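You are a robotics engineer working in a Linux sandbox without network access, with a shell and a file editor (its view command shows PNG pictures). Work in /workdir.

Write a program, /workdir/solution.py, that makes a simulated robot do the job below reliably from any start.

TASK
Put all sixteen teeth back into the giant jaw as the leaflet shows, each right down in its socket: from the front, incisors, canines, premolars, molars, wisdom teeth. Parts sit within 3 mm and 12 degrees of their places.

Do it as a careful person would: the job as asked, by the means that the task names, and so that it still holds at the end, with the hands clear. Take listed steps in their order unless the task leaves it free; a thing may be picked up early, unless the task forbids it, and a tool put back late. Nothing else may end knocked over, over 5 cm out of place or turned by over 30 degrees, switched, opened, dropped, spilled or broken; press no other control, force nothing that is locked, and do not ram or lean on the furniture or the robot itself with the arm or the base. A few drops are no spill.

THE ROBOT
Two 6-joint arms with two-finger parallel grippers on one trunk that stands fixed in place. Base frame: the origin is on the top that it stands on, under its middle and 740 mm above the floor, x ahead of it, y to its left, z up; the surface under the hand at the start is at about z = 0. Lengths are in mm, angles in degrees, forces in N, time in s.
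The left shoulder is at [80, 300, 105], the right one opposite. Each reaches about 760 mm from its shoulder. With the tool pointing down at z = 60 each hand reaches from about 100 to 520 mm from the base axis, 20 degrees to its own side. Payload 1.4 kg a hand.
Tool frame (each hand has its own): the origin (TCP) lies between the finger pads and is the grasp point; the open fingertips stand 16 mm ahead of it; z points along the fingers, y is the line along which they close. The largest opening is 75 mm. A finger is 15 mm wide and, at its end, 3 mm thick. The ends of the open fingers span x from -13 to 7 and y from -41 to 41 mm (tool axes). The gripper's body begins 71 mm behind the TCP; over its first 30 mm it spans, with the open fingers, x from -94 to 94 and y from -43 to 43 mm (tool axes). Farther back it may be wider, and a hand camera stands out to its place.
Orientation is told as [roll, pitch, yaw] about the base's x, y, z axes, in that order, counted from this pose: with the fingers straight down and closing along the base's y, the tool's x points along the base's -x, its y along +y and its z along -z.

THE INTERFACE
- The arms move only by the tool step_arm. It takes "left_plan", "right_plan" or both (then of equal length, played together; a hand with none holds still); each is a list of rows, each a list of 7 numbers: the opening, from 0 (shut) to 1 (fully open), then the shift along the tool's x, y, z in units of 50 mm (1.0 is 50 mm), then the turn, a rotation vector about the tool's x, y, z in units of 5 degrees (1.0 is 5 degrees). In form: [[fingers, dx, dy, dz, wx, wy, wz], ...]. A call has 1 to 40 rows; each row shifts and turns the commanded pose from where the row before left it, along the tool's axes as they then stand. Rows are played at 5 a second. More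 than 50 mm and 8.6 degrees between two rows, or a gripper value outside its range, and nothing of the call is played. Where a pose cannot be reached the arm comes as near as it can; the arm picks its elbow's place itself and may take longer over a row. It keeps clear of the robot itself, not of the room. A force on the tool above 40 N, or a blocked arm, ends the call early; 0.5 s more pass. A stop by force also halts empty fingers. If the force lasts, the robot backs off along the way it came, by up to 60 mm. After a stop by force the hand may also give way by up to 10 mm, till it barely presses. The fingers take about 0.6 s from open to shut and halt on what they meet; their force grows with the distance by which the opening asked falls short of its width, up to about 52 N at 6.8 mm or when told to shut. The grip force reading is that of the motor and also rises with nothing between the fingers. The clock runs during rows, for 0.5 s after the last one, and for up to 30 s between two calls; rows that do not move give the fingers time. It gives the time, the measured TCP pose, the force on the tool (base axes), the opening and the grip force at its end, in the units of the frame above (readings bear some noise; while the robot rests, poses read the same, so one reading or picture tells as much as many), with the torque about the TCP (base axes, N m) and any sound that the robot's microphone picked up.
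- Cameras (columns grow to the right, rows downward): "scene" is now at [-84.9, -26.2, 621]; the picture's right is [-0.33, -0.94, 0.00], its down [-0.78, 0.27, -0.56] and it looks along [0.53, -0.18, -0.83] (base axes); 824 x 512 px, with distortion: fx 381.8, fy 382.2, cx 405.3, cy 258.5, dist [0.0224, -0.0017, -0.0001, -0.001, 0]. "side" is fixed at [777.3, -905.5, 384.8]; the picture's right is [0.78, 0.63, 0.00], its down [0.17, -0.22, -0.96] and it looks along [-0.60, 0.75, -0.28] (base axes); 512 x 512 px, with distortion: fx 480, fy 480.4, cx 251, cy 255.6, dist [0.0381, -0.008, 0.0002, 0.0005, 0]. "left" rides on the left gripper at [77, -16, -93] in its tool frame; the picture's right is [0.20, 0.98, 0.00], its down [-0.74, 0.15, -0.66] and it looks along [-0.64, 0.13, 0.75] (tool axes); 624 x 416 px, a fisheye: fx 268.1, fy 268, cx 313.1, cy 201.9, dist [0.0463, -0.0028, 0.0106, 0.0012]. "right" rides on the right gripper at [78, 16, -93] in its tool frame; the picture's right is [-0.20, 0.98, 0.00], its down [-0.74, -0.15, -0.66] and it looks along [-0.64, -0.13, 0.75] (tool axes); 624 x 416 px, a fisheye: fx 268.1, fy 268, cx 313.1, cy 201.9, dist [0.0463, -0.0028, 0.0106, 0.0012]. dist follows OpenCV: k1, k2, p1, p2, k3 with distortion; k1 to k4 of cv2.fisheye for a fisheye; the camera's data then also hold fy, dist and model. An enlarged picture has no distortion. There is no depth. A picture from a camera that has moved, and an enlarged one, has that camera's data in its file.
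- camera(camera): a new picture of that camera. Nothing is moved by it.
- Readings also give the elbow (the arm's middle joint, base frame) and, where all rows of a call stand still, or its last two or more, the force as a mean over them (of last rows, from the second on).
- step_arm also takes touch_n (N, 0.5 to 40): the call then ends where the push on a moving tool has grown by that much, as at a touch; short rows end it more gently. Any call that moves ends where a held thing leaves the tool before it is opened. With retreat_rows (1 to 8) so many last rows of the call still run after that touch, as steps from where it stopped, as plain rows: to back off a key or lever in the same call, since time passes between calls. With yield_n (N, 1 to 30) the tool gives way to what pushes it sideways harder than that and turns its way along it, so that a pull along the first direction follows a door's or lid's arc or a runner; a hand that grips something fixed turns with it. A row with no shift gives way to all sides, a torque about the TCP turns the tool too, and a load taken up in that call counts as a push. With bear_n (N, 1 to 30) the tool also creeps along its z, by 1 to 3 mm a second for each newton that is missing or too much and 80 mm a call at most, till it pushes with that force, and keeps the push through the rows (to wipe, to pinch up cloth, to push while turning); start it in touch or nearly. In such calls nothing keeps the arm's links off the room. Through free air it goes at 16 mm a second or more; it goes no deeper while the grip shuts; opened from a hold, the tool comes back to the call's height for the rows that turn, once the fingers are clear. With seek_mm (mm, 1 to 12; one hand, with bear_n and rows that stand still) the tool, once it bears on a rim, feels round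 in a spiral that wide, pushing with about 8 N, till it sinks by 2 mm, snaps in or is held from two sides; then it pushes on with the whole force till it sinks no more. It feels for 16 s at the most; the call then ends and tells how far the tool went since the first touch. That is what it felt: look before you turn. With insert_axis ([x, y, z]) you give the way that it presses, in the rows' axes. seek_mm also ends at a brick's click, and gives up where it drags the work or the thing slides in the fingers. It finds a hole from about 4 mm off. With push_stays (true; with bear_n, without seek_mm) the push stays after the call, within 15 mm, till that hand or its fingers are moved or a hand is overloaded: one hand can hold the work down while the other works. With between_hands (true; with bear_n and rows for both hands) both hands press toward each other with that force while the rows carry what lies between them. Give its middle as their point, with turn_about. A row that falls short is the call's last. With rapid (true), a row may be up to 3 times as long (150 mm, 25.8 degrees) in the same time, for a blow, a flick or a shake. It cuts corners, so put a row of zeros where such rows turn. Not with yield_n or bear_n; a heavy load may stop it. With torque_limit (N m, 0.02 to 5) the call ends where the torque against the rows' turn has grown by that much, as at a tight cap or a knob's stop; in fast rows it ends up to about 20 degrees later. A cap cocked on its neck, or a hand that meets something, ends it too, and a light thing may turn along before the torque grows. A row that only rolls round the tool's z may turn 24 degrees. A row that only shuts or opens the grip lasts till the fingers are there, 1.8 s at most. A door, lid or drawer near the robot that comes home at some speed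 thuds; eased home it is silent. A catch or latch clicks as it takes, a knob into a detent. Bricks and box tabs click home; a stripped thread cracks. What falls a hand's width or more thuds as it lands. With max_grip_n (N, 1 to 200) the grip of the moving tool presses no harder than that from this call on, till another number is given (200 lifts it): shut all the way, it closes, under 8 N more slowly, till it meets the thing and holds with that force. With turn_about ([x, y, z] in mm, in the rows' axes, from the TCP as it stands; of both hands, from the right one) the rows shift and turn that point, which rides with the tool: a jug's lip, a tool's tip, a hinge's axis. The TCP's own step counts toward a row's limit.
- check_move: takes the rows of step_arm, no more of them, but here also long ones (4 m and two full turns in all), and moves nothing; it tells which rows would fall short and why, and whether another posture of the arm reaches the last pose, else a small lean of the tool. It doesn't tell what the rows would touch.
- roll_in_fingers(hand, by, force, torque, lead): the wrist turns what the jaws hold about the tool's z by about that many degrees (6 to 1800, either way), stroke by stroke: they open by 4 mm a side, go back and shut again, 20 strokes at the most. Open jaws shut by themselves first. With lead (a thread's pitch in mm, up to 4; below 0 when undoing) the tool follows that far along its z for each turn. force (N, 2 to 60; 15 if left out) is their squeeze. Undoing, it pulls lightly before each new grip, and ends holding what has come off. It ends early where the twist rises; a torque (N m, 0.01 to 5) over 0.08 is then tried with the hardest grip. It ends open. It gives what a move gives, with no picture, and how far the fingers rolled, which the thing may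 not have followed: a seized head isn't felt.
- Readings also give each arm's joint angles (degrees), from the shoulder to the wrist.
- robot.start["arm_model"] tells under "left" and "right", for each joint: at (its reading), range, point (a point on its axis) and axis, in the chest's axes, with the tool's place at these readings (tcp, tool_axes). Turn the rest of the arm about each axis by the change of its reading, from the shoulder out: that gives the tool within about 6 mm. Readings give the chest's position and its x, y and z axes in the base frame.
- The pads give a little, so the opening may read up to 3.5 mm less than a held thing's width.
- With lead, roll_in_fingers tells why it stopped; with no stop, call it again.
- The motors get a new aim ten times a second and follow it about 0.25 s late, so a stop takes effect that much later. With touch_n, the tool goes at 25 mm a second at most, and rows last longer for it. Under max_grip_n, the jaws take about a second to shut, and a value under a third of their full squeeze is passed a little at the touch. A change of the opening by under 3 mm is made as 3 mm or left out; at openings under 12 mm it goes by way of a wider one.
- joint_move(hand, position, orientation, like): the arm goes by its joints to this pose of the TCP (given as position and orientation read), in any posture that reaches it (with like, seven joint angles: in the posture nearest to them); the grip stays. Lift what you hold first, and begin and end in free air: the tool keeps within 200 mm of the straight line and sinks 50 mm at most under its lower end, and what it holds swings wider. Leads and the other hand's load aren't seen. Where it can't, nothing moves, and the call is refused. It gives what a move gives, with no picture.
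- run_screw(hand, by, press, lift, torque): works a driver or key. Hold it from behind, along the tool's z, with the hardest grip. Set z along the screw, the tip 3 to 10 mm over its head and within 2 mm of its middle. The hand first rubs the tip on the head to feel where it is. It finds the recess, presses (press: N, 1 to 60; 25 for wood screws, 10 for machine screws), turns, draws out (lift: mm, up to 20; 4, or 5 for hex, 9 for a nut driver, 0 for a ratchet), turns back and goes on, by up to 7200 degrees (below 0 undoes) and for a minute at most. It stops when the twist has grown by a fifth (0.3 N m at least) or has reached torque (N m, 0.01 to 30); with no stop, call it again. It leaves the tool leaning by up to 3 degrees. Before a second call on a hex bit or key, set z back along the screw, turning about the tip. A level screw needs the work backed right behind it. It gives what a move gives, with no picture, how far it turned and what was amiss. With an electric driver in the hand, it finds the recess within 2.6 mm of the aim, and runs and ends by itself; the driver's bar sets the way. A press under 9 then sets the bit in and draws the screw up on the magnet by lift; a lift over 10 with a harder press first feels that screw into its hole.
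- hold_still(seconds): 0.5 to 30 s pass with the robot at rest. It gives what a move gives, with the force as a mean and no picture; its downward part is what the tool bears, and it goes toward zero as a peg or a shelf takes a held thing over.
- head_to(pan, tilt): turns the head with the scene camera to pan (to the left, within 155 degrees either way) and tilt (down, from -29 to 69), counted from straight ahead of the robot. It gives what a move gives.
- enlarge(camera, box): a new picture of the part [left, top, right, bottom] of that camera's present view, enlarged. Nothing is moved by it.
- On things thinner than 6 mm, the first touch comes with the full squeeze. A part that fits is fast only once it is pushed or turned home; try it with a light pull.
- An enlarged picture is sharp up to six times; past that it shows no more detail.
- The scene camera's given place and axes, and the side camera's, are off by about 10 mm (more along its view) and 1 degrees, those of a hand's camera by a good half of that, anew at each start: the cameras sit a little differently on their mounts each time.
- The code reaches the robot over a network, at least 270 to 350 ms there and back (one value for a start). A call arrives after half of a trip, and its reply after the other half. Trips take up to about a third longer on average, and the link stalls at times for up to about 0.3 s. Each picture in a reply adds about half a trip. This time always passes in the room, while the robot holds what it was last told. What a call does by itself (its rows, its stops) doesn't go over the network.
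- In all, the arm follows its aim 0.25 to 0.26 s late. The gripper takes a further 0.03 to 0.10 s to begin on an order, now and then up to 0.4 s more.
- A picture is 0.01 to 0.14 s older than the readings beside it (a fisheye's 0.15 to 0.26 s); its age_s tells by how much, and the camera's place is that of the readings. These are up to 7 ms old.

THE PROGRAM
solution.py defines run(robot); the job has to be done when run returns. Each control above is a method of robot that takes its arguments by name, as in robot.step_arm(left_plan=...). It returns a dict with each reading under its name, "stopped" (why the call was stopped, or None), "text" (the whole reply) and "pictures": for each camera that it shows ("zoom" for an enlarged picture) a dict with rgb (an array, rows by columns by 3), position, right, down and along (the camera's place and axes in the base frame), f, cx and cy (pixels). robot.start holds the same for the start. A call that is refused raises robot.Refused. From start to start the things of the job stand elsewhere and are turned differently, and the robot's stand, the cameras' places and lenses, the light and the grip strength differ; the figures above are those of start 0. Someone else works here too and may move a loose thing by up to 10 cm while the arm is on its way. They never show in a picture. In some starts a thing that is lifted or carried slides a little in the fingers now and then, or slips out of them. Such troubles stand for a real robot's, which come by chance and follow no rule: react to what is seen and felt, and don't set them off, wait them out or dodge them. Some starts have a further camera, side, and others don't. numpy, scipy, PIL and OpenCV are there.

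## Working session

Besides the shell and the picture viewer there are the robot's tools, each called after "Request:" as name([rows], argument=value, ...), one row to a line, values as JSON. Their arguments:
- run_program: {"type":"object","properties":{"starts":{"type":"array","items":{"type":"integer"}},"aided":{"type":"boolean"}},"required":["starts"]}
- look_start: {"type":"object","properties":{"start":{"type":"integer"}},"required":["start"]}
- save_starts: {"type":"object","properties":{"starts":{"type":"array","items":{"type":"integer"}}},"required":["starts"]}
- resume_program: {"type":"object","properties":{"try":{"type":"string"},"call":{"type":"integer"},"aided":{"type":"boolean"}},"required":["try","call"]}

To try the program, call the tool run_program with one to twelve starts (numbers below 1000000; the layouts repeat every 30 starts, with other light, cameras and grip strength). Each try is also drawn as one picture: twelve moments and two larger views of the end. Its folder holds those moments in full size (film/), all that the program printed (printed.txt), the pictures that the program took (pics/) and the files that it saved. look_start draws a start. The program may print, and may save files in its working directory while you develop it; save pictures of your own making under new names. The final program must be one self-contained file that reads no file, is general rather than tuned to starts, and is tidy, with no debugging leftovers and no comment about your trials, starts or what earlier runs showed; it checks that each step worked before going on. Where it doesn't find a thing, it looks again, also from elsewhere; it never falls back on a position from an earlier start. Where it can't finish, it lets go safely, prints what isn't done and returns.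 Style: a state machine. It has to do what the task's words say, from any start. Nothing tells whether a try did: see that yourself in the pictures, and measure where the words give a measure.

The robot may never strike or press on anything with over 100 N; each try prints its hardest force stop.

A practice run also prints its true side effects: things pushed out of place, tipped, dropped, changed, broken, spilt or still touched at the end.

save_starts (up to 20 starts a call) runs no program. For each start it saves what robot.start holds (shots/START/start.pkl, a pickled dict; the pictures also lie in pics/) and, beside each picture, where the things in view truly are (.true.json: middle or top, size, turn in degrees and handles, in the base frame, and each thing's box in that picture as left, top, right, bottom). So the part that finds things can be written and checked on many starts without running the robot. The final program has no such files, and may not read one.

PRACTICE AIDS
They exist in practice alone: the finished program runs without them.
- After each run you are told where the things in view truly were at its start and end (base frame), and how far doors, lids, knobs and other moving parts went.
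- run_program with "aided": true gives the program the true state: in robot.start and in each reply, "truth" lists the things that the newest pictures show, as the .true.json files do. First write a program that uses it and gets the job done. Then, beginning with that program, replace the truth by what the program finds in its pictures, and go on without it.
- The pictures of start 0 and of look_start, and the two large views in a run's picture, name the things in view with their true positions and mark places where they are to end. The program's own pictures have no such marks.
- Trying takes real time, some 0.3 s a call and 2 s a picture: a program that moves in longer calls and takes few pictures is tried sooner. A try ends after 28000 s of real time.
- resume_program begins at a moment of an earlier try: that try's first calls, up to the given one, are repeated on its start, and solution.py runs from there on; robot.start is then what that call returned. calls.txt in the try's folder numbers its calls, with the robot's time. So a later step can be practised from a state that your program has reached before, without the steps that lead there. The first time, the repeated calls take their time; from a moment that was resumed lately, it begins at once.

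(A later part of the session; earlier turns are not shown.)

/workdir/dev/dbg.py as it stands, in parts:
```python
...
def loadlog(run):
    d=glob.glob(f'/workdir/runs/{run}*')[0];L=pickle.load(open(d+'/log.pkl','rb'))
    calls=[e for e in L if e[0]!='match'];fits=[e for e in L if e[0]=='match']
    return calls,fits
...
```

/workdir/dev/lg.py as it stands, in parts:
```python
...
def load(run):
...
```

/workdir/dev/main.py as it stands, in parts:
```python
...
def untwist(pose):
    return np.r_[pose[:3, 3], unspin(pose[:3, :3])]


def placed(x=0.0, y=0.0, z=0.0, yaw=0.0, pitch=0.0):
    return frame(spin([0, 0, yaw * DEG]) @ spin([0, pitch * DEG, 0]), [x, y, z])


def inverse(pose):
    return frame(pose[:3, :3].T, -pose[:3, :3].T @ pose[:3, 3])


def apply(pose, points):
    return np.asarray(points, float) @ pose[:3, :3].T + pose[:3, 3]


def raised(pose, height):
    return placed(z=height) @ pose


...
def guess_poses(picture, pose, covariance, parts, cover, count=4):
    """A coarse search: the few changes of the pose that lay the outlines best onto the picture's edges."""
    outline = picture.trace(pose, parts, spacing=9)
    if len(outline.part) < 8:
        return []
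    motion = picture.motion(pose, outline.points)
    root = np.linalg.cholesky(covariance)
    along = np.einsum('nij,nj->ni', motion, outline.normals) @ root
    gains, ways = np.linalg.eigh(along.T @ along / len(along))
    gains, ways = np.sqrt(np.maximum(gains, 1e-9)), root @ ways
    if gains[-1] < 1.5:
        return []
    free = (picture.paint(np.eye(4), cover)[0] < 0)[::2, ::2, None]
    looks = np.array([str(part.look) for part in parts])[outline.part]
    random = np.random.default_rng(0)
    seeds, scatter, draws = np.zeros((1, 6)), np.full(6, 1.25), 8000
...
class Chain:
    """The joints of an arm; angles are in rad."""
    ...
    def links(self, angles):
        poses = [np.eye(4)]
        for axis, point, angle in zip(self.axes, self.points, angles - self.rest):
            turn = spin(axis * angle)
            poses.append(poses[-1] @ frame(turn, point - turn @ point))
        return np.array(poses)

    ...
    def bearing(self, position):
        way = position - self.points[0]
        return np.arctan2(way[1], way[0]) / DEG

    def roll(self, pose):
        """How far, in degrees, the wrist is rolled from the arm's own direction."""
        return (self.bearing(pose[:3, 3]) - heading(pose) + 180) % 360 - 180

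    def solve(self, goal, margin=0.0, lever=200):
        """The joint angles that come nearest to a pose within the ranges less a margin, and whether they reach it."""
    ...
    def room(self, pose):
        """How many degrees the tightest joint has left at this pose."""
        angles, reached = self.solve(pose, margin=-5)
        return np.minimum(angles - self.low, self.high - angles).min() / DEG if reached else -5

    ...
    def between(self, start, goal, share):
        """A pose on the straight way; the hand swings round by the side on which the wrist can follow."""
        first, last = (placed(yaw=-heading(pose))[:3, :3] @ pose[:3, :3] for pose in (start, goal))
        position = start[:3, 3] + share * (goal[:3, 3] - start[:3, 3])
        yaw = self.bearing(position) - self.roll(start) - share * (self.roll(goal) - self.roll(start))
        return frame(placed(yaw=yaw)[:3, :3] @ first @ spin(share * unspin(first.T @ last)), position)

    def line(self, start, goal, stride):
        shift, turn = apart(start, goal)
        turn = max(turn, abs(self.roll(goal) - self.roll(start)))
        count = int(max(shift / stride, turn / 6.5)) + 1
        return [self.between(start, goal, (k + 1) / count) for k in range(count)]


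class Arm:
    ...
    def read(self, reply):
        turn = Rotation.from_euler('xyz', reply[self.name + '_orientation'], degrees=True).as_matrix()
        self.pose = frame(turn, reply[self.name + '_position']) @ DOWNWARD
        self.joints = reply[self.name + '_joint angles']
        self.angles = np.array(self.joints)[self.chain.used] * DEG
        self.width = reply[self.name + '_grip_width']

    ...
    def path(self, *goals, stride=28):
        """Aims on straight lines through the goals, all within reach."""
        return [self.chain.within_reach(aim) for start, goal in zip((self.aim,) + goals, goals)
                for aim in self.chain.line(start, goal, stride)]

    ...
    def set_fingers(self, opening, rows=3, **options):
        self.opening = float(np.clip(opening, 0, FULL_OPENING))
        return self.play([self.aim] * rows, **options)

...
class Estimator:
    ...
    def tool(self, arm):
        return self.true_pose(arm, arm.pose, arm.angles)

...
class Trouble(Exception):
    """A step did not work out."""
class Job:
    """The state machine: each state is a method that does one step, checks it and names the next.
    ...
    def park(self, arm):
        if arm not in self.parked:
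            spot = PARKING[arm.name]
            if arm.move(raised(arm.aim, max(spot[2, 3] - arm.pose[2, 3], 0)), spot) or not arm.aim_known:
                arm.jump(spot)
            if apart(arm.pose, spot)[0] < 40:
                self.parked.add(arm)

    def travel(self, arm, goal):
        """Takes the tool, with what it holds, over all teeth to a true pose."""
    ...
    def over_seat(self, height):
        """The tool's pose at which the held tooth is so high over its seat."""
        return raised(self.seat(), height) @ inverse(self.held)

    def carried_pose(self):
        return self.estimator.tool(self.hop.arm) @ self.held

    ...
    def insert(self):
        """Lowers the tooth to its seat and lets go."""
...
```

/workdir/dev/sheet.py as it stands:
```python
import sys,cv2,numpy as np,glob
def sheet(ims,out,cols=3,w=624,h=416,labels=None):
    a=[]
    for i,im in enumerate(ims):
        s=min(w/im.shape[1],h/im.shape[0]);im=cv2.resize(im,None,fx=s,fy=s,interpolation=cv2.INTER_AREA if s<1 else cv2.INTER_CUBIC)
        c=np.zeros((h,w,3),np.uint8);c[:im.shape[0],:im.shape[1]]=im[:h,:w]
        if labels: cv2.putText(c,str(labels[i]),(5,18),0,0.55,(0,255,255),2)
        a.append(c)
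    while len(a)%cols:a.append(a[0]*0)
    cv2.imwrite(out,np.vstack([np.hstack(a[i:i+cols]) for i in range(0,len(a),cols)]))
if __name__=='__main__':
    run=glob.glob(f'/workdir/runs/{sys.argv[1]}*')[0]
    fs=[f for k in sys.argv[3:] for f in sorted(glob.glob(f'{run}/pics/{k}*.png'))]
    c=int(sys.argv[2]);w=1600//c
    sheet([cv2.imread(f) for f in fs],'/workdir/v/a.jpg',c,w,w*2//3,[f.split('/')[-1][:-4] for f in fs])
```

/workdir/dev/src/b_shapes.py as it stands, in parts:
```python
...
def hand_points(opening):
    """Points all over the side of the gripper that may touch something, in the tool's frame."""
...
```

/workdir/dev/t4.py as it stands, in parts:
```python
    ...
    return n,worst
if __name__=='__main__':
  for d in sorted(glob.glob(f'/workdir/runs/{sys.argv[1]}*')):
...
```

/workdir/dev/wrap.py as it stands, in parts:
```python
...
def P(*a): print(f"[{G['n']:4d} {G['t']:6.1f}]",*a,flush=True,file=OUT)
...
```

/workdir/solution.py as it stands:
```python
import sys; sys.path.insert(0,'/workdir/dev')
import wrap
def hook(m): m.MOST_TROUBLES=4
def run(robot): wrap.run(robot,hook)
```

```bash
cd /workdir/dev; python t4.py 016; for s in 0 2; do grep -E "replan|search|look_for|inspect|recover" ../runs/016_start$s/log.txt | cut -c1-200; tail -22 ../runs/016_start$s/log.txt | grep -E "see_resting|fit_holder" | cut -c1-100; done
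```

```text
016_start0 [0.93, 0.81, 0.81, 0.7, 0.71] slides []
016_start2 [0.95, 0.83, 0.81, 0.68, 0.69] slides []
[ 588 1041.7] choose -> inspect 0.0s 
[ 592 1049.3] inspect -> choose 1.7s 
[ 592 1049.3]    fit_holder: sup 0.93 n 454 d [-0.83  0.19  1.37  0.47 -0.19  0.03] sd [8.  8.  8.  
[ 592 1049.3]    see_resting: sup 0.99 n 33 d [ 0.06 -0.03  0.14  0.17  0.25  0.08] sd [0.5 0.5 3.  
[ 592 1049.3]    see_resting: sup 0.99 n 37 d [ 0.21 -0.02  0.24  0.09  0.03  0.01] sd [0.5 0.5 3.  
[ 592 1049.3]    see_resting: sup 0.99 n 29 d [-0.05  0.03 -0.49 -0.18  0.05  0.32] sd [0.5 0.5 3.  
[ 592 1049.3]    see_resting: sup 0.99 n 37 d [-0.16 -0.05 -0.16 -0.23  0.02  0.13] sd [0.5 0.5 3.  
[ 592 1049.3]    see_resting: sup 0.95 n 33 d [-0.05  0.15 -0.17  0.41 -0.28 -0.47] sd [0.5 0.5 3.  
[ 592 1049.3]    see_resting: sup 0.97 n 37 d [-0.04 -0.02  0.39 -0.12 -0.02  0.33] sd [0.5 0.5 3.  
[ 592 1049.3]    see_resting: sup 0.95 n 32 d [ 0.03  0.08 -0.12  0.12 -0.26  0.06] sd [0.5 0.5 3.  
[ 592 1049.3]    see_resting: sup 0.96 n 35 d [-0.03 -0.06  0.09 -0.   -0.02  0.34] sd [0.5 0.5 3.  
[ 592 1049.3]    see_resting: sup 0.88 n 30 d [ 0.   -0.04 -0.26  0.15 -0.17  0.06] sd [0.5 0.5 3.  
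[ 592 1049.3]    see_resting: sup 0.93 n 35 d [ 0.   -0.05  0.06 -0.56 -0.03 -0.24] sd [0.5 0.5 3.  
[ 592 1049.3]    see_resting: sup 0.81 n 42 d [-0.04 -0.09 -0.26  0.24  0.02  0.69] sd [0.5 0.5 3.  
[ 592 1049.3]    see_resting: sup 0.98 n 46 d [ 0.01 -0.03 -0.08 -0.07  0.05  0.43] sd [0.5 0.5 3.  
[ 592 1049.3]    see_resting: sup 0.89 n 40 d [-0.06 -0.13 -0.15  0.22  0.    0.15] sd [0.5 0.5 3.  
[ 592 1049.3]    see_resting: sup 0.98 n 43 d [-0.   -0.01 -0.11  0.08 -0.03  0.42] sd [0.5 0.5 3.  
[ 592 1049.3]    see_resting: sup 0.93 n 34 d [ 0.06  0.09  0.09 -0.1   0.09  0.39] sd [0.5 0.5 3.  
[ 592 1049.3]    see_resting: sup 0.97 n 35 d [ 0.01  0.01  0.04 -0.21  0.07  0.33] sd [0.5 0.5 3.  
[ 557  956.9] choose -> inspect 0.0s 
[ 561  964.5] inspect -> choose 2.1s 
[ 561  964.5]    fit_holder: sup 0.95 n 417 d [ 13.64  -4.68 -21.11  -0.39   0.58  -0.04] sd [8.  8.
[ 561  964.5]    see_resting: sup 0.99 n 29 d [-0.19  0.11 -0.31  0.3  -0.07  0.18] sd [0.5 0.5 3.  
[ 561  964.5]    see_resting: sup 0.99 n 34 d [ 0.2  -0.02  0.27 -0.12 -0.06  0.23] sd [0.5 0.5 3.  
[ 561  964.5]    see_resting: sup 0.99 n 29 d [-0.04  0.04  0.02 -0.12  0.19  0.15] sd [0.5 0.5 3.  
[ 561  964.5]    see_resting: sup 0.98 n 34 d [-0.02 -0.02  0.16 -0.1  -0.01  0.3 ] sd [0.5 0.5 3.  
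[ 561  964.5]    see_resting: sup 0.97 n 32 d [-0.02  0.05 -0.49  0.37 -0.17 -0.11] sd [0.5 0.5 3.  
[ 561  964.5]    see_resting: sup 0.98 n 34 d [-0.18 -0.09  0.17  0.45 -0.07 -0.01] sd [0.5 0.5 3.  
[ 561  964.5]    see_resting: sup 0.96 n 31 d [ 0.04  0.03 -0.02  0.03 -0.32 -0.07] sd [0.5 0.5 3.  
[ 561  964.5]    see_resting: sup 0.96 n 32 d [ 0.07  0.12  0.08 -0.01  0.27 -0.14] sd [0.5 0.5 3.  
[ 561  964.5]    see_resting: sup 0.94 n 28 d [ 0.01 -0.01 -0.06  0.2  -0.21 -0.17] sd [0.5 0.5 3.  
[ 561  964.5]    see_resting: sup 0.93 n 33 d [-0.02 -0.03  0.14 -0.06  0.06 -0.1 ] sd [0.5 0.5 3.  
[ 561  964.5]    see_resting: sup 0.97 n 39 d [ 0.04  0.03 -0.19 -0.03  0.22  0.45] sd [0.5 0.5 3.  
[ 561  964.5]    see_resting: sup 0.97 n 43 d [ 0.    0.01 -0.04 -0.21 -0.1   0.39] sd [0.5 0.5 3.  
[ 561  964.5]    see_resting: sup 0.94 n 37 d [-0.04 -0.09 -0.06  0.23  0.03  0.28] sd [0.5 0.5 3.  
[ 561  964.5]    see_resting: sup 0.98 n 40 d [-0.03 -0.01 -0.22  0.02 -0.09  0.09] sd [0.5 0.5 3.  
[ 561  964.5]    see_resting: sup 0.95 n 32 d [ 0.01 -0.01  0.   -0.11  0.1   0.61] sd [0.5 0.5 3.  
[ 561  964.5]    see_resting: sup 0.97 n 34 d [-0.01 -0.03 -0.04  0.1  -0.01  0.67] sd [0.5 0.5 3.  
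```

```bash
cd /workdir/dev; cat > x_drop.py <<'EOF'
import sys; sys.path.insert(0,'/workdir/dev')
import wrap, numpy as np, os
def hook(m):
    seed=int(os.getcwd().split('start')[-1]);rng=np.random.default_rng(seed)
    oc=m.Job.carry;seen=set()
    def carry(s):
        k=s.jaw.sites.index(s.socket)
        if k in seen or (k+seed)%3: return oc(s)
        seen.add(k);arm=s.hop.arm
        goal=s.over_seat(m.ROOT+25+m.HEADROOM);start=s.estimator.tool(arm)
        start=m.raised(start,goal[2,3]-start[2,3]);share=rng.uniform(0,1)
        s.travel(arm,arm.chain.between(start,goal,share))
        w=s.carried_pose()[:3,3]
        arm.set_fingers(arm.width+10,rows=5);arm.set_fingers(0,rows=6)
        wrap.P('DROPPED',s.tooth.kind.name,round(share,2),w.round())
        raise m.Trouble('dropped')
    carry.__name__='carry';m.Job.carry=carry;m.MOST_TROUBLES=14
def run(robot): wrap.run(robot,hook)
EOF
cp x_drop.py ../solution.py
cat > rd.sh <<'EOF'
#!/bin/bash
# story after drops
for r in "$@"; do for d in /workdir/runs/$r*; do echo "## $d"; grep -E "DROPPED|look_for|fit_loose|replan ->|PRINT|STOP [a-zA-Z]|Traceback|Error|lay ->|END" $d/log.txt | grep -v "Trouble: dropped" | sed -E 's/ +/ /g; s/\[ ?([0-9]+) [0-9. ]+\]/\1/; s/=+ //; s/ foot .*//' | cut -c1-${W:-170}; done; done
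EOF
chmod +x rd.sh
```

```text
(no output)
```

Request:
run_program(starts=[0,1], aided=true)

```text
start 0: the program ran to its end; ended at 748 s after 357 calls; force stops 0; side effects: none; picture: runs/017_start0/film.png
truly, at the start (base frame, mm): premolar tooth middle [287.0, 196.0, 32.0], turned -90.0 degrees; incisor tooth middle [287.0, 140.0, 34.0], turned -90.0 degrees; molar tooth middle [287.0, 84.0, 31.0], turned -90.0 degrees; canine tooth middle [287.0, 28.0, 37.0], turned -90.0 degrees; molar tooth middle [353.0, 196.0, 31.0], turned -90.0 degrees; wisdom tooth middle [353.0, 140.0, 30.0], turned -90.0 degrees; incisor tooth middle [353.0, 84.0, 34.0], turned -90.0 degrees; premolar tooth middle [353.0, 28.0, 32.0], turned -90.0 degrees; incisor tooth middle [287.0, -348.0, 34.0], turned -90.0 degrees; molar tooth middle [287.0, -404.0, 31.0], turned -90.0 degrees; premolar tooth middle [287.0, -460.0, 32.0], turned -90.0 degrees; incisor tooth middle [287.0, -516.0, 34.0], turned -90.0 degrees; wisdom tooth middle [353.0, -348.0, 30.0], turned -90.0 degrees; premolar tooth middle [353.0, -404.0, 32.0], turned -90.0 degrees; canine tooth middle [353.0, -460.0, 37.0], turned -90.0 degrees; molar tooth middle [353.0, -516.0, 31.0], turned -90.0 degrees
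truly, at the end (base frame, mm): premolar tooth middle [287.0, 196.0, 32.0], turned -90.0 degrees; incisor tooth middle [223.0, -150.0, 48.0], turned -97.0 degrees; molar tooth middle [287.0, 84.0, 31.0], turned -90.0 degrees; canine tooth middle [287.0, 28.0, 37.0], turned -90.0 degrees; molar tooth middle [353.0, 196.0, 31.0], turned -90.0 degrees; wisdom tooth middle [353.0, 140.0, 30.0], turned -90.0 degrees; incisor tooth middle [353.0, 84.0, 34.0], turned -90.0 degrees; premolar tooth middle [353.0, 28.0, 32.0], turned -90.0 degrees; incisor tooth middle [149.0, 0.0, 9.0], turned -90.0 degrees; molar tooth middle [287.0, -404.0, 31.0], turned -90.0 degrees; premolar tooth middle [287.0, -460.0, 32.0], turned -90.0 degrees; incisor tooth middle [223.0, -170.0, 48.0], turned -83.0 degrees; wisdom tooth middle [353.0, -348.0, 30.0], turned -90.0 degrees; premolar tooth middle [353.0, -404.0, 32.0], turned -90.0 degrees; canine tooth middle [353.0, -460.0, 37.0], turned -90.0 degrees; molar tooth middle [353.0, -516.0, 31.0], turned -90.0 degrees
[45] Trouble: dropped
[78] Trouble: the right arm was stopped on its way: it found no way there; nothing moved
[93] Trouble: the right arm was stopped on its way: it found no way there; nothing moved
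[108] Trouble: the right arm was stopped on its way: it found no way there; nothing moved
[123] Trouble: the right arm was stopped on its way: it found no way there; nothing moved
15 notes; real 541s

start 1: the program ran to its end; ended at 1208 s after 559 calls; force stops 0; side effects: none; picture: runs/017_start1/film.png
truly, at the start (base frame, mm): premolar tooth middle [287.0, 196.0, 32.0], turned -90.0 degrees; incisor tooth middle [287.0, 140.0, 34.0], turned -90.0 degrees; molar tooth middle [287.0, 84.0, 31.0], turned -90.0 degrees; canine tooth middle [287.0, 28.0, 37.0], turned -90.0 degrees; molar tooth middle [353.0, 196.0, 31.0], turned -90.0 degrees; wisdom tooth middle [353.0, 140.0, 30.0], turned -90.0 degrees; incisor tooth middle [353.0, 84.0, 34.0], turned -90.0 degrees; premolar tooth middle [353.0, 28.0, 32.0], turned -90.0 degrees; incisor tooth middle [287.0, -348.0, 34.0], turned -90.0 degrees; molar tooth middle [287.0, -404.0, 31.0], turned -90.0 degrees; premolar tooth middle [287.0, -460.0, 32.0], turned -90.0 degrees; incisor tooth middle [287.0, -516.0, 34.0], turned -90.0 degrees; wisdom tooth middle [353.0, -348.0, 30.0], turned -90.0 degrees; premolar tooth middle [353.0, -404.0, 32.0], turned -90.0 degrees; canine tooth middle [353.0, -460.0, 37.0], turned -90.0 degrees; molar tooth middle [353.0, -516.0, 31.0], turned -90.0 degrees
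truly, at the end (base frame, mm): premolar tooth middle [287.0, 196.0, 32.0], turned -90.0 degrees; incisor tooth middle [223.0, -151.0, 48.0], turned -96.0 degrees; molar tooth middle [287.0, 84.0, 31.0], turned -90.0 degrees; canine tooth middle [127.0, -173.0, 9.0], turned 136.0 degrees; molar tooth middle [353.0, 196.0, 31.0], turned -90.0 degrees; wisdom tooth middle [353.0, 140.0, 30.0], turned -90.0 degrees; incisor tooth middle [228.0, -189.0, 48.0], turned -66.0 degrees; premolar tooth middle [353.0, 28.0, 32.0], turned -90.0 degrees; incisor tooth middle [223.0, -170.0, 48.0], turned -83.0 degrees; molar tooth middle [287.0, -404.0, 31.0], turned -90.0 degrees; premolar tooth middle [287.0, -460.0, 32.0], turned -90.0 degrees; incisor tooth middle [193.0, -3.0, 9.0], turned -93.0 degrees; wisdom tooth middle [353.0, -348.0, 30.0], turned -90.0 degrees; premolar tooth middle [353.0, -404.0, 32.0], turned -90.0 degrees; canine tooth middle [240.0, -206.0, 51.0], turned -43.0 degrees; molar tooth middle [353.0, -516.0, 31.0], turned -90.0 degrees
[109] Trouble: dropped
[174] Trouble: the fingers did not get round the incisor
[200] Trouble: the fingers did not get round the incisor
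[229] Trouble: the fingers did not get round the incisor
[256] Trouble: the fingers did not get round the incisor
15 notes; real 884s
```

```bash
cd /workdir/dev; ./rd.sh 017_start0 | head -14; ./rd.sh 017_start1 | head -24
```

```text
## /workdir/runs/017_start0
45 DROPPED incisor 0.64 [ 243. -233. 109.]
49 fit_loose [ 251. -288. 8.] 912 q 0.73 3.0s
49 look_for incisor [ 242. -234. 110.] 0 True [ 244.3 -297.7 9.2] tilt 102 loose TRUE incis [249.0, -297.0, 9.0] yaw -28.0 tilt 99
64 replan -> carry 2.2s incisor [ 244. -297. 7.] -> Bed [150. -0. 11.] slant 82 right turn 106 lean 100
73 lay -> choose 0.1s 
76 fit_loose [157. 1. 8.] 978 q 0.83 2.9s
76 look_for incisor [149. 1. 10.] 0 True [145.2 2.6 10.3] tilt 103 loose TRUE incis [149.0, 0.0, 9.0] yaw -90.0 tilt 99
78 play r 25 pos [ 138.3 -117.7 80.7] lag [ 7.2 -127. 22.8] F [-1.1, 3.1, 0.6] w 33.1 0.1 STOP right hand out of reach, approached as far as the arm can
78 PRINT Trouble: the right arm was stopped on its way: it found no way there; nothing moved
93 play r 25 pos [ 139.5 -111.8 79.2] lag [ 8.4 -121.1 21.3] F [0.3, -2.0, -1.6] w 33.3 0.1 STOP right hand out of reach, approached as far as the arm can
93 PRINT Trouble: the right arm was stopped on its way: it found no way there; nothing moved
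108 play r 25 pos [ 140.4 -110.2 78.5] lag [ 9.3 -119.5 20.6] F [1.3, -3.1, 0.6] w 33.3 0.0 STOP right hand out of reach, approached as far as the arm can
108 PRINT Trouble: the right arm was stopped on its way: it found no way there; nothing moved
## /workdir/runs/017_start1
109 DROPPED incisor 0.51 [ 255. -345. 111.]
113 fit_loose [ 309. -342. 38.] 831 q 0.77 2.9s
113 look_for incisor [ 254. -345. 111.] 0 True [ 311.7 -334.1 40.6] tilt 100 loose TRUE incis [313.0, -335.0, 43.0] yaw 138.0 tilt 99
125 replan -> carry 2.7s incisor [ 310. -335. 41.] -> Bed [190. 140. 13.] slant 82 right turn -79 lean 99
135 lay -> choose 0.1s 
138 fit_loose [187. 131. 9.] 609 q 0.78 2.9s
138 look_for incisor [190. 141. 12.] 0 True [185.7 144.6 11.5] tilt 102 loose TRUE incis [196.0, 138.0, 9.0] yaw -180.0 tilt 99
150 replan -> carry 2.6s incisor [186. 142. 11.] -> Bed [190. -0. 13.] slant 82 left turn -82 lean 69
161 lay -> choose 0.1s 
165 fit_loose [196. 1. 9.] 802 q 0.77 3.0s
165 look_for incisor [191. 0. 13.] 0 True [183.8 0.8 11.2] tilt 96 loose TRUE incis [193.0, -3.0, 9.0] yaw -93.0 tilt 93
172 play r 4 pos [173.9 7.6 37.7] lag [-2.2 -1.9 12.6] F [-0.1, -0.2, 0.4] w 34.8 0.0 STOP right hand out of reach, approached as far as the arm can
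174 play r 5 pos [174.4 7.9 37.9] lag [-1.6 -1.4 22.6] F [-0.8, 0.9, -0.6] w 34.8 0.0 STOP right hand out of reach, approached as far as the arm can
174 PRINT Trouble: the fingers did not get round the incisor
190 fit_loose [196. 1. 10.] 641 q 0.75 3.0s
190 look_for incisor [185. 2. 11.] 0 True [183.6 1.6 11.3] tilt 95 loose TRUE incis [193.0, -3.0, 9.0] yaw -93.0 tilt 93
199 play r 3 pos [174.8 8.4 35.9] lag [-1.1 -0.6 11.1] F [-0.9, -0.4, -0.9] w 32.8 0.0 STOP right hand out of reach, approached as far as the arm can
200 play r 3 pos [174.8 8.4 35.9] lag [-0.2 -0.2 7.4] F [0.6, -0.9, 1.2] w 32.8 0.2 STOP right hand out of reach, approached as far as the arm can
200 PRINT Trouble: the fingers did not get round the incisor
216 fit_loose [196. 1. 10.] 636 q 0.76 2.9s
216 look_for incisor [185. 1. 11.] 0 True [183.4 1.6 11.7] tilt 95 loose TRUE incis [193.0, -3.0, 9.0] yaw -93.0 tilt 93
223 play r 4 pos [174.2 7.7 38.3] lag [-0.9 -0.3 6.4] F [0.1, -0.3, -0.4] w 32.8 0.1 STOP right hand out of reach, approached as far as the arm can
225 play r 2 pos [174.2 7.6 38.3] lag [-1.3 -2.4 8.2] F [0.6, -0.2, 0.0] w 32.8 0.1 STOP right hand out of reach, approached as far as the arm can
```

```bash
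cd /workdir/dev; python - <<'EOF'
from dbg import *
for run,n in (('017_start0',77),('017_start1',172)):
    C,F=loadlog(run)
    for j in (n,n+1):
        r=C[j][2]
        k=[x for x in r if 'out of reach' in x]
        if k: print(j,k[0][:400],'|',str(r[k[0]])[:400],r['right_joint angles'],r['right_orientation'],r['right_elbow'])
r=C[0][2];print(r['arm_model']['right'])
EOF
./rd.sh 017_start1 | tail -n +25 | grep -v -E "fit_loose|incisor" | head -24
```

```text
78 right hand out of reach, approached as far as the arm can | row 35 (row 35: the arm would meet the robot's body; short by 16.0 mm and 4.0 degrees) [97.1, 1.4, 0.0, 124.4, 71.3, 114.6, -50.6] [-1.6, 29.6, 151.0] [57.0, -273.9, 369.2]
172 right hand out of reach, approached as far as the arm can | row 1 (row 1: the arm would meet the robot's body; short by 3.0 mm and 0.0 degrees) [92.7, 17.0, 0.0, 118.1, 47.2, 123.4, -86.0] [0.2, 33.5, 179.4] [55.0, -202.9, 357.1]
{'at': [-60.38, 21.82, 0.0, 80.16, 77.13, 90.92, -60.21], 'range': [[-148.0, 173.0], [-88.0, 118.0], [0.0, 0.0], [2.0, 175.0], [-88.0, 88.0], [2.0, 178.0], [-118.0, 118.0]], 'point': [[60.0, -300.0, -40.9], [69.9, -317.4, 0.0], [69.9, -317.4, 0.0], [118.4, -402.7, 245.1], [243.0, -621.9, 252.9], [263.0, -657.2, 179.5], [243.3, -623.6, 143.6]], 'axis': [[0.0, 0.0, 1.0], [0.8694, 0.4942, 0.0], [0.0, 0.0, 0.0], [0.8694, 0.4942, 0.0], [0.8694, 0.4942, 0.0], [-0.4941, 0.8693, -0.0154], [-0.0064, -0.0213, -0.9998]], 'slides': [False, False, False, False, False, False, False], 'tcp': [198.5, -626.3, 13.0], 'tool_axes': [[-1.0, 0.0032, 0.0063], [0.0031, 0.9998, -0.0213], [-0.0064, -0.0213, -0.9998]]}
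228 play r 5 pos [174.2 7.6 38.2] lag [-0.2 -1.7 22.6] F [0.2, -0.6, 0.1] w 32.8 0.1 STOP right hand out of reach, approached as far as the arm can
229 play r 4 pos [174.2 7.6 38.2] lag [-0.3 -0.7 8.4] F [0.1, 0.3, 0.2] w 32.8 0.0 STOP right hand out of reach, approached as far as the arm can
302 play r 4 pos [176.5 8.1 31.1] lag [-0.3 -0.2 9.2] F [-0.4, -0.4, 0.1] w 32.5 0.1 STOP right hand out of reach, approached as far as the arm can
304 play r 3 pos [176.7 8.1 29.9] lag [ 1.2 -0.4 11.2] F [-0.5, -0.8, 0.3] w 32.5 0.0 STOP right hand out of reach, approached as far as the arm can
318 play r 3 pos [174.4 8.3 37.8] lag [-0.8 -0.5 4.9] F [0.2, -0.1, 0.6] w 32.5 0.1 STOP right hand out of reach, approached as far as the arm can
320 play r 2 pos [174.4 8.2 37.7] lag [-0.9 -1.2 7.1] F [-0.2, 0.0, 0.9] w 32.5 0.1 STOP right hand out of reach, approached as far as the arm can
322 play r 4 pos [174.4 8.2 37.7] lag [ 0.4 -0.2 8.2] F [-1.0, 0.7, -0.3] w 32.5 0.1 STOP right hand out of reach, approached as far as the arm can
323 play r 4 pos [174.4 8.2 37.7] lag [-0.2 -0.3 8.1] F [0.4, 0.2, 0.8] w 32.5 0.0 STOP right hand out of reach, approached as far as the arm can
348 play r 3 pos [174.7 8.2 35.2] lag [-1.2 0.1 10. ] F [-0.3, -0.2, -0.4] w 32.5 0.2 STOP right hand out of reach, approached as far as the arm can
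350 play r 4 pos [175.6 8.9 30.4] lag [ 0.1 1.1 10.9] F [-2.0, -0.4, 0.6] w 32.5 0.1 STOP right hand out of reach, approached as far as the arm can
373 play r 3 pos [174.3 8.1 37.6] lag [ 0.4 -1.1 4.1] F [-0.6, -0.3, 0.9] w 32.5 0.2 STOP right hand out of reach, approached as far as the arm can
377 play r 4 pos [174.3 8.1 37.6] lag [-0.6 -1.6 15.2] F [0.9, -0.7, 0.1] w 32.5 0.2 STOP right hand out of reach, approached as far as the arm can
378 play r 4 pos [174.2 8.1 37.6] lag [-0.5 -0.5 8.1] F [-0.4, 0.0, 0.1] w 32.5 0.0 STOP right hand out of reach, approached as far as the arm can
403 play r 3 pos [174.7 7.2 35.6] lag [-1.9 -2.9 10.8] F [-0.5, -1.4, -0.3] w 32.5 0.0 STOP right hand out of reach, approached as far as the arm can
404 play r 3 pos [174.8 7.3 35.6] lag [-0.6 -0.4 7.1] F [0.2, -1.0, 0.0] w 32.5 0.1 STOP right hand out of reach, approached as far as the arm can
427 play r 3 pos [175.2 9.1 36.5] lag [-1.5 -0.2 4.7] F [-0.4, -0.1, 0.2] w 32.5 0.1 STOP right hand out of reach, approached as far as the arm can
431 play r 3 pos [175.1 9.2 35.8] lag [-0. 1.5 12. ] F [-0.6, -0.3, -0.3] w 32.5 0.1 STOP right hand out of reach, approached as far as the arm can
432 play r 3 pos [175.1 9.2 35.8] lag [-0.3 0.5 7.2] F [-0.6, 0.5, 0.4] w 32.5 0.0 STOP right hand out of reach, approached as far as the arm can
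494 DROPPED canine 0.95 [ 235. -100. 110.]
498 look_for canine [ 234. -103. 109.] 0 False
516 play r 19 pos [ 130.1 -296.5 136. ] lag [ 25.1 -129.7 8.9] F [0.2, -1.0, 0.1] w 75.0 0.1 STOP right hand out of reach, approached as far as the arm can
519 look_for canine [ 102. -168. 10.] -45 True [ 120. -171.2 11.9] tilt 83 loose TRUE canin [127.0, -173.0, 9.0] yaw 136.0 tilt 82
526 play r 4 pos [ 129. -160.8 30.5] lag [1. 1.2 8. ] F [0.2, -1.1, 1.3] w 38.0 0.0 STOP right hand out of reach, approached as far as the arm can
527 play r 3 pos [ 129. -160.8 30.5] lag [-0.2 1.8 7.3] F [-0.1, 0.9, 1.7] w 38.0 0.1 STOP right hand out of reach, approached as far as the arm can
```

```bash
cd /workdir; ls runs/017_start1/film | head -3; python - <<'EOF'
import cv2,glob
f=sorted(glob.glob('/workdir/runs/017_start1/film/*'))
print(len(f),cv2.imread(f[4]).shape)
im=cv2.hconcat([cv2.resize(cv2.imread(f[i]),(640,480)) for i in (3,4)]);cv2.imwrite('/workdir/v/a.jpg',im)
EOF
```

```text
00_0s.png
01_76s.png
02_168s.png
12 (400, 640, 3)
```

View /workdir/v/a.jpg

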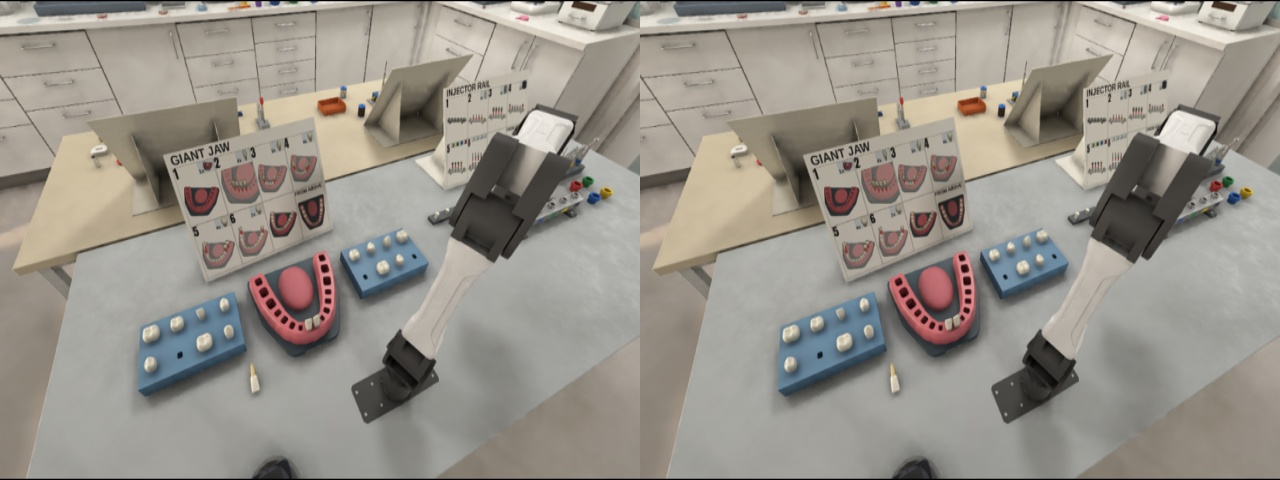

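```bash
cd /workdir/dev; cat > x_probe.py <<'EOF'
import sys; sys.path.insert(0,'/workdir/dev')
import main as m, numpy as np, pickle, os
def run(robot):
    seed=int(os.getcwd().split('start')[-1]);rng=np.random.default_rng(seed);out=[]
    job=m.Job(robot)
    for a in job.arms: job.park(a)
    arm=job.arms[seed%2];sg=1 if seed%2==0 else -1
    while len(out)<700:
        p=[rng.uniform(70,280),sg*rng.uniform(-420,160),rng.uniform(10,130)]
        g=m.placed(*p,rng.uniform(0,360),rng.uniform(-50,38))@m.DOWNWARD
        if abs(arm.chain.roll(g))>150 or arm.chain.room(g)<3: continue
        mid=m.placed(300,g[1,3],150,arm.chain.bearing(np.r_[300,g[1,3],0])-arm.chain.roll(g))@m.DOWNWARD
        way=arm.chain.line(arm.aim,mid,300)[2::3]+[mid]+arm.chain.line(mid,g,100)[1::2]+[g]
        rows=[];at=arm.aim
        for w in way:
            s=m.untwist(m.inverse(at)@w);rows.append([.45,*(s[:3]/50).tolist(),*(s[3:]/m.DEG/5).tolist()]);at=w
        try: t=robot.check_move(**{arm.name+'_plan':rows})['text']
        except robot.Refused as e: t='REFUSED '+str(e)
        out.append((arm.name,g,len(rows),t))
    pickle.dump((robot.start['arm_model'],out),open('probe.pkl','wb'))
EOF
cp x_probe.py ../solution.py
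```

```text
(no output)
```

Request:
run_program(starts=[0,1], aided=true)

```text
start 0: the program ran to its end; ended at 243 s after 702 calls; force stops 0; side effects: none; picture: runs/018_start0/film.png
truly, at the start (base frame, mm): premolar tooth middle [287.0, 196.0, 32.0], turned -90.0 degrees; incisor tooth middle [287.0, 140.0, 34.0], turned -90.0 degrees; molar tooth middle [287.0, 84.0, 31.0], turned -90.0 degrees; canine tooth middle [287.0, 28.0, 37.0], turned -90.0 degrees; molar tooth middle [353.0, 196.0, 31.0], turned -90.0 degrees; wisdom tooth middle [353.0, 140.0, 30.0], turned -90.0 degrees; incisor tooth middle [353.0, 84.0, 34.0], turned -90.0 degrees; premolar tooth middle [353.0, 28.0, 32.0], turned -90.0 degrees; incisor tooth middle [287.0, -348.0, 34.0], turned -90.0 degrees; molar tooth middle [287.0, -404.0, 31.0], turned -90.0 degrees; premolar tooth middle [287.0, -460.0, 32.0], turned -90.0 degrees; incisor tooth middle [287.0, -516.0, 34.0], turned -90.0 degrees; wisdom tooth middle [353.0, -348.0, 30.0], turned -90.0 degrees; premolar tooth middle [353.0, -404.0, 32.0], turned -90.0 degrees; canine tooth middle [353.0, -460.0, 37.0], turned -90.0 degrees; molar tooth middle [353.0, -516.0, 31.0], turned -90.0 degrees
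truly, at the end (base frame, mm): premolar tooth middle [287.0, 196.0, 32.0], turned -90.0 degrees; incisor tooth middle [287.0, 140.0, 34.0], turned -90.0 degrees; molar tooth middle [287.0, 84.0, 31.0], turned -90.0 degrees; canine tooth middle [287.0, 28.0, 37.0], turned -90.0 degrees; molar tooth middle [353.0, 196.0, 31.0], turned -90.0 degrees; wisdom tooth middle [353.0, 140.0, 30.0], turned -90.0 degrees; incisor tooth middle [353.0, 84.0, 34.0], turned -90.0 degrees; premolar tooth middle [353.0, 28.0, 32.0], turned -90.0 degrees; incisor tooth middle [287.0, -348.0, 34.0], turned -90.0 degrees; molar tooth middle [287.0, -404.0, 31.0], turned -90.0 degrees; premolar tooth middle [287.0, -460.0, 32.0], turned -90.0 degrees; incisor tooth middle [287.0, -516.0, 34.0], turned -90.0 degrees; wisdom tooth middle [353.0, -348.0, 30.0], turned -90.0 degrees; premolar tooth middle [353.0, -404.0, 32.0], turned -90.0 degrees; canine tooth middle [353.0, -460.0, 37.0], turned -90.0 degrees; molar tooth middle [353.0, -516.0, 31.0], turned -90.0 degrees

start 1: the program ran to its end; ended at 247 s after 702 calls; force stops 0; side effects: none; picture: runs/018_start1/film.png
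truly, at the start (base frame, mm): premolar tooth middle [287.0, 196.0, 32.0], turned -90.0 degrees; incisor tooth middle [287.0, 140.0, 34.0], turned -90.0 degrees; molar tooth middle [287.0, 84.0, 31.0], turned -90.0 degrees; canine tooth middle [287.0, 28.0, 37.0], turned -90.0 degrees; molar tooth middle [353.0, 196.0, 31.0], turned -90.0 degrees; wisdom tooth middle [353.0, 140.0, 30.0], turned -90.0 degrees; incisor tooth middle [353.0, 84.0, 34.0], turned -90.0 degrees; premolar tooth middle [353.0, 28.0, 32.0], turned -90.0 degrees; incisor tooth middle [287.0, -348.0, 34.0], turned -90.0 degrees; molar tooth middle [287.0, -404.0, 31.0], turned -90.0 degrees; premolar tooth middle [287.0, -460.0, 32.0], turned -90.0 degrees; incisor tooth middle [287.0, -516.0, 34.0], turned -90.0 degrees; wisdom tooth middle [353.0, -348.0, 30.0], turned -90.0 degrees; premolar tooth middle [353.0, -404.0, 32.0], turned -90.0 degrees; canine tooth middle [353.0, -460.0, 37.0], turned -90.0 degrees; molar tooth middle [353.0, -516.0, 31.0], turned -90.0 degrees
truly, at the end (base frame, mm): premolar tooth middle [287.0, 196.0, 32.0], turned -90.0 degrees; incisor tooth middle [287.0, 140.0, 34.0], turned -90.0 degrees; molar tooth middle [287.0, 84.0, 31.0], turned -90.0 degrees; canine tooth middle [287.0, 28.0, 37.0], turned -90.0 degrees; molar tooth middle [353.0, 196.0, 31.0], turned -90.0 degrees; wisdom tooth middle [353.0, 140.0, 30.0], turned -90.0 degrees; incisor tooth middle [353.0, 84.0, 34.0], turned -90.0 degrees; premolar tooth middle [353.0, 28.0, 32.0], turned -90.0 degrees; incisor tooth middle [287.0, -348.0, 34.0], turned -90.0 degrees; molar tooth middle [287.0, -404.0, 31.0], turned -90.0 degrees; premolar tooth middle [287.0, -460.0, 32.0], turned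 -90.0 degrees; incisor tooth middle [287.0, -516.0, 34.0], turned -90.0 degrees; wisdom tooth middle [353.0, -348.0, 30.0], turned -90.0 degrees; premolar tooth middle [353.0, -404.0, 32.0], turned -90.0 degrees; canine tooth middle [353.0, -460.0, 37.0], turned -90.0 degrees; molar tooth middle [353.0, -516.0, 31.0], turned -90.0 degrees
```

```bash
cd /workdir/dev; cat > b1.py <<'EOF'
from dbg import *
import re,collections
D=[]
for s in (0,1):
    model,out=pickle.load(open(f'/workdir/runs/018_start{s}/probe.pkl','rb'))
    for name,g,n,t in out: D.append((name,g,n,t,model))
if __name__=='__main__':
    c=collections.Counter(re.sub(r'[-0-9.]+','#',d[3])[:330] for d in D)
    for k,v in c.most_common(7):print(v,repr(k))
    print([d[2:4] for d in D if 'body' in d[3]][0])
EOF
python b1.py
```

```text
748 'every row is in reach'
70 'left hand would fall short: row #, #, # (row #: joint # at its end (# is at the shoulder); short by # mm and # degrees; another posture of the arm reaches the last pose)'
54 'right hand would fall short: row #, # (row #: joint # at its end (# is at the shoulder); short by # mm and # degrees; another posture of the arm reaches the last pose)'
52 'right hand would fall short: row #, #, # (row #: joint # at its end (# is at the shoulder); short by # mm and # degrees; another posture of the arm reaches the last pose)'
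50 "left hand would fall short: row #, # (row #: the arm would meet the robot's body; short by # mm and # degrees; no clear posture reaches the last pose from here; it does with the tool turned by [#, #, #] degrees about the base axes)"
44 'right hand would fall short: row # (row #: joint # at its end (# is at the shoulder); short by # mm and # degrees; another posture of the arm reaches the last pose)'
44 'left hand would fall short: row #, # (row #: joint # at its end (# is at the shoulder); short by # mm and # degrees; another posture of the arm reaches the last pose)'
(11, "right hand would fall short: row 9, 10, 11 (row 9: the arm would meet the robot's body; short by 35.0 mm and 10.0 degrees; no clear posture reaches the last pose from here)")
```

```bash
cd /workdir/dev; cat > b2.py <<'EOF'
from b1 import *
from scipy.optimize import minimize
chest=m.placed(0,0,105);X=[];Y=[];ch={}
for name,g,n,t,model in D:
    c=ch.setdefault(name,m.Chain(model[name],chest))
    rows=list(map(int,re.findall(r'\d+',t.split('(')[0]))) if 'short' in t else []
    if n in rows and not ('body' in t and 'another posture' not in t): continue
    q,_=c.solve(g);L=c.links(q);pts=np.einsum('nij,nj->ni',L[:-1,:3,:3],c.points)+L[:-1,:3,3]
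    X.append((name,g,pts,q));Y.append(n in rows)
Y=np.array(Y);print(len(Y),Y.sum())
import matplotlib;matplotlib.use('Agg');import matplotlib.pyplot as plt
fig,ax=plt.subplots(1,3,figsize=(18,7))
for k,(lab,f) in enumerate((('tcp',lambda x:x[1][:3,3]),('wrist3',lambda x:x[2][3]),('hand min x',lambda x:(lambda h:h[np.hypot(h[:,0],h[:,1]).argmin()])(m.apply(x[1],m.hand_points(34)))))):
    P=np.array([f(x)*[1,1 if x[0]=='right' else -1,1] for x in X]);ax[k].scatter(P[:,0],P[:,1],c=np.where(Y,'r','g'),s=8);ax[k].set_title(lab);ax[k].set_aspect(1);ax[k].grid()
plt.tight_layout();plt.savefig('/workdir/v/a.jpg',dpi=70);pickle.dump((X,Y),open('body.pkl','wb'))
EOF
python b2.py
```

```text
1346 232Traceback (most recent call last):
  File "/workdir/dev/b2.py", line 11, in <module>
    import matplotlib;matplotlib.use('Agg');import matplotlib.pyplot as plt
    ^^^^^^^^^^^^^^^^^
ModuleNotFoundError: No module named 'matplotlib'
```

View /workdir/v/a.jpg

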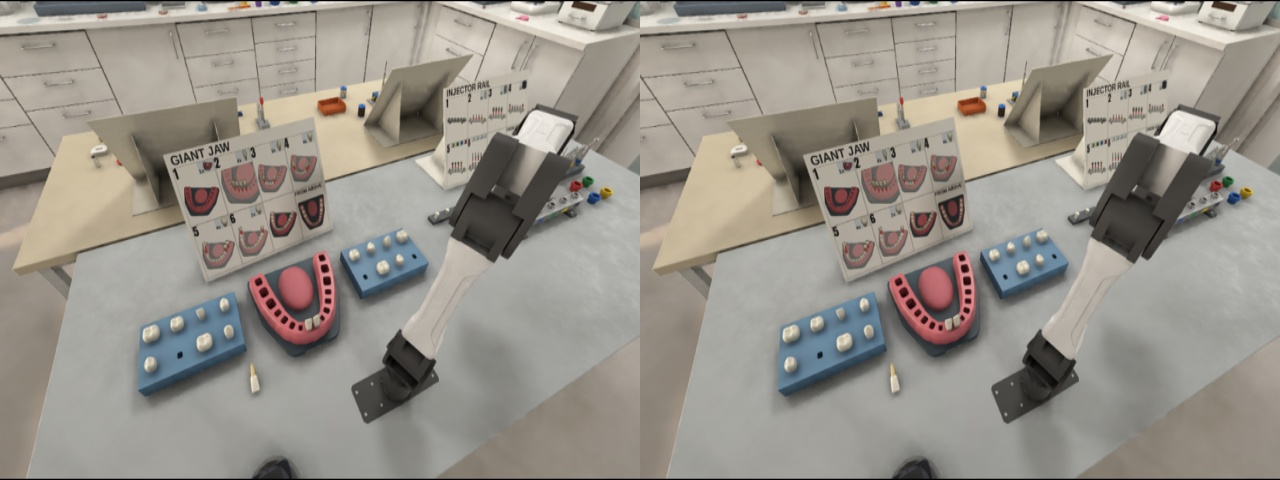

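```bash
cd /workdir/dev; python - <<'EOF'
s=open('b2.py').read();s=s[:s.index('import matplotlib')]+'''pickle.dump((X,Y),open('body.pkl','wb'));ims=[]
for k,f in enumerate((lambda x:x[1][:3,3],lambda x:x[2][3],lambda x:(lambda h:h[h[:,0].argmin()])(m.apply(x[1],m.hand_points(34))))):
    im=np.full((760,520,3),255,np.uint8)
    for v in range(-500,500,100): cv2.line(im,(v+120,0),(v+120,760),(200,)*3 if v else (0,0,0));cv2.line(im,(0,240-v),(520,240-v),(200,)*3 if v else (0,0,0))
    for x,y in zip(X,Y):
        p=f(x)*[1,1 if x[0]=='right' else -1,1];cv2.circle(im,(int(p[0]+120),int(240-p[1])),2,(0,0,255) if y else (0,160,0),-1)
    ims.append(im)
cv2.imwrite('/workdir/v/a.jpg',cv2.hconcat(ims))
'''
open('b2.py','w').write(s)
EOF
python b2.py
```

```text
1346 232
```

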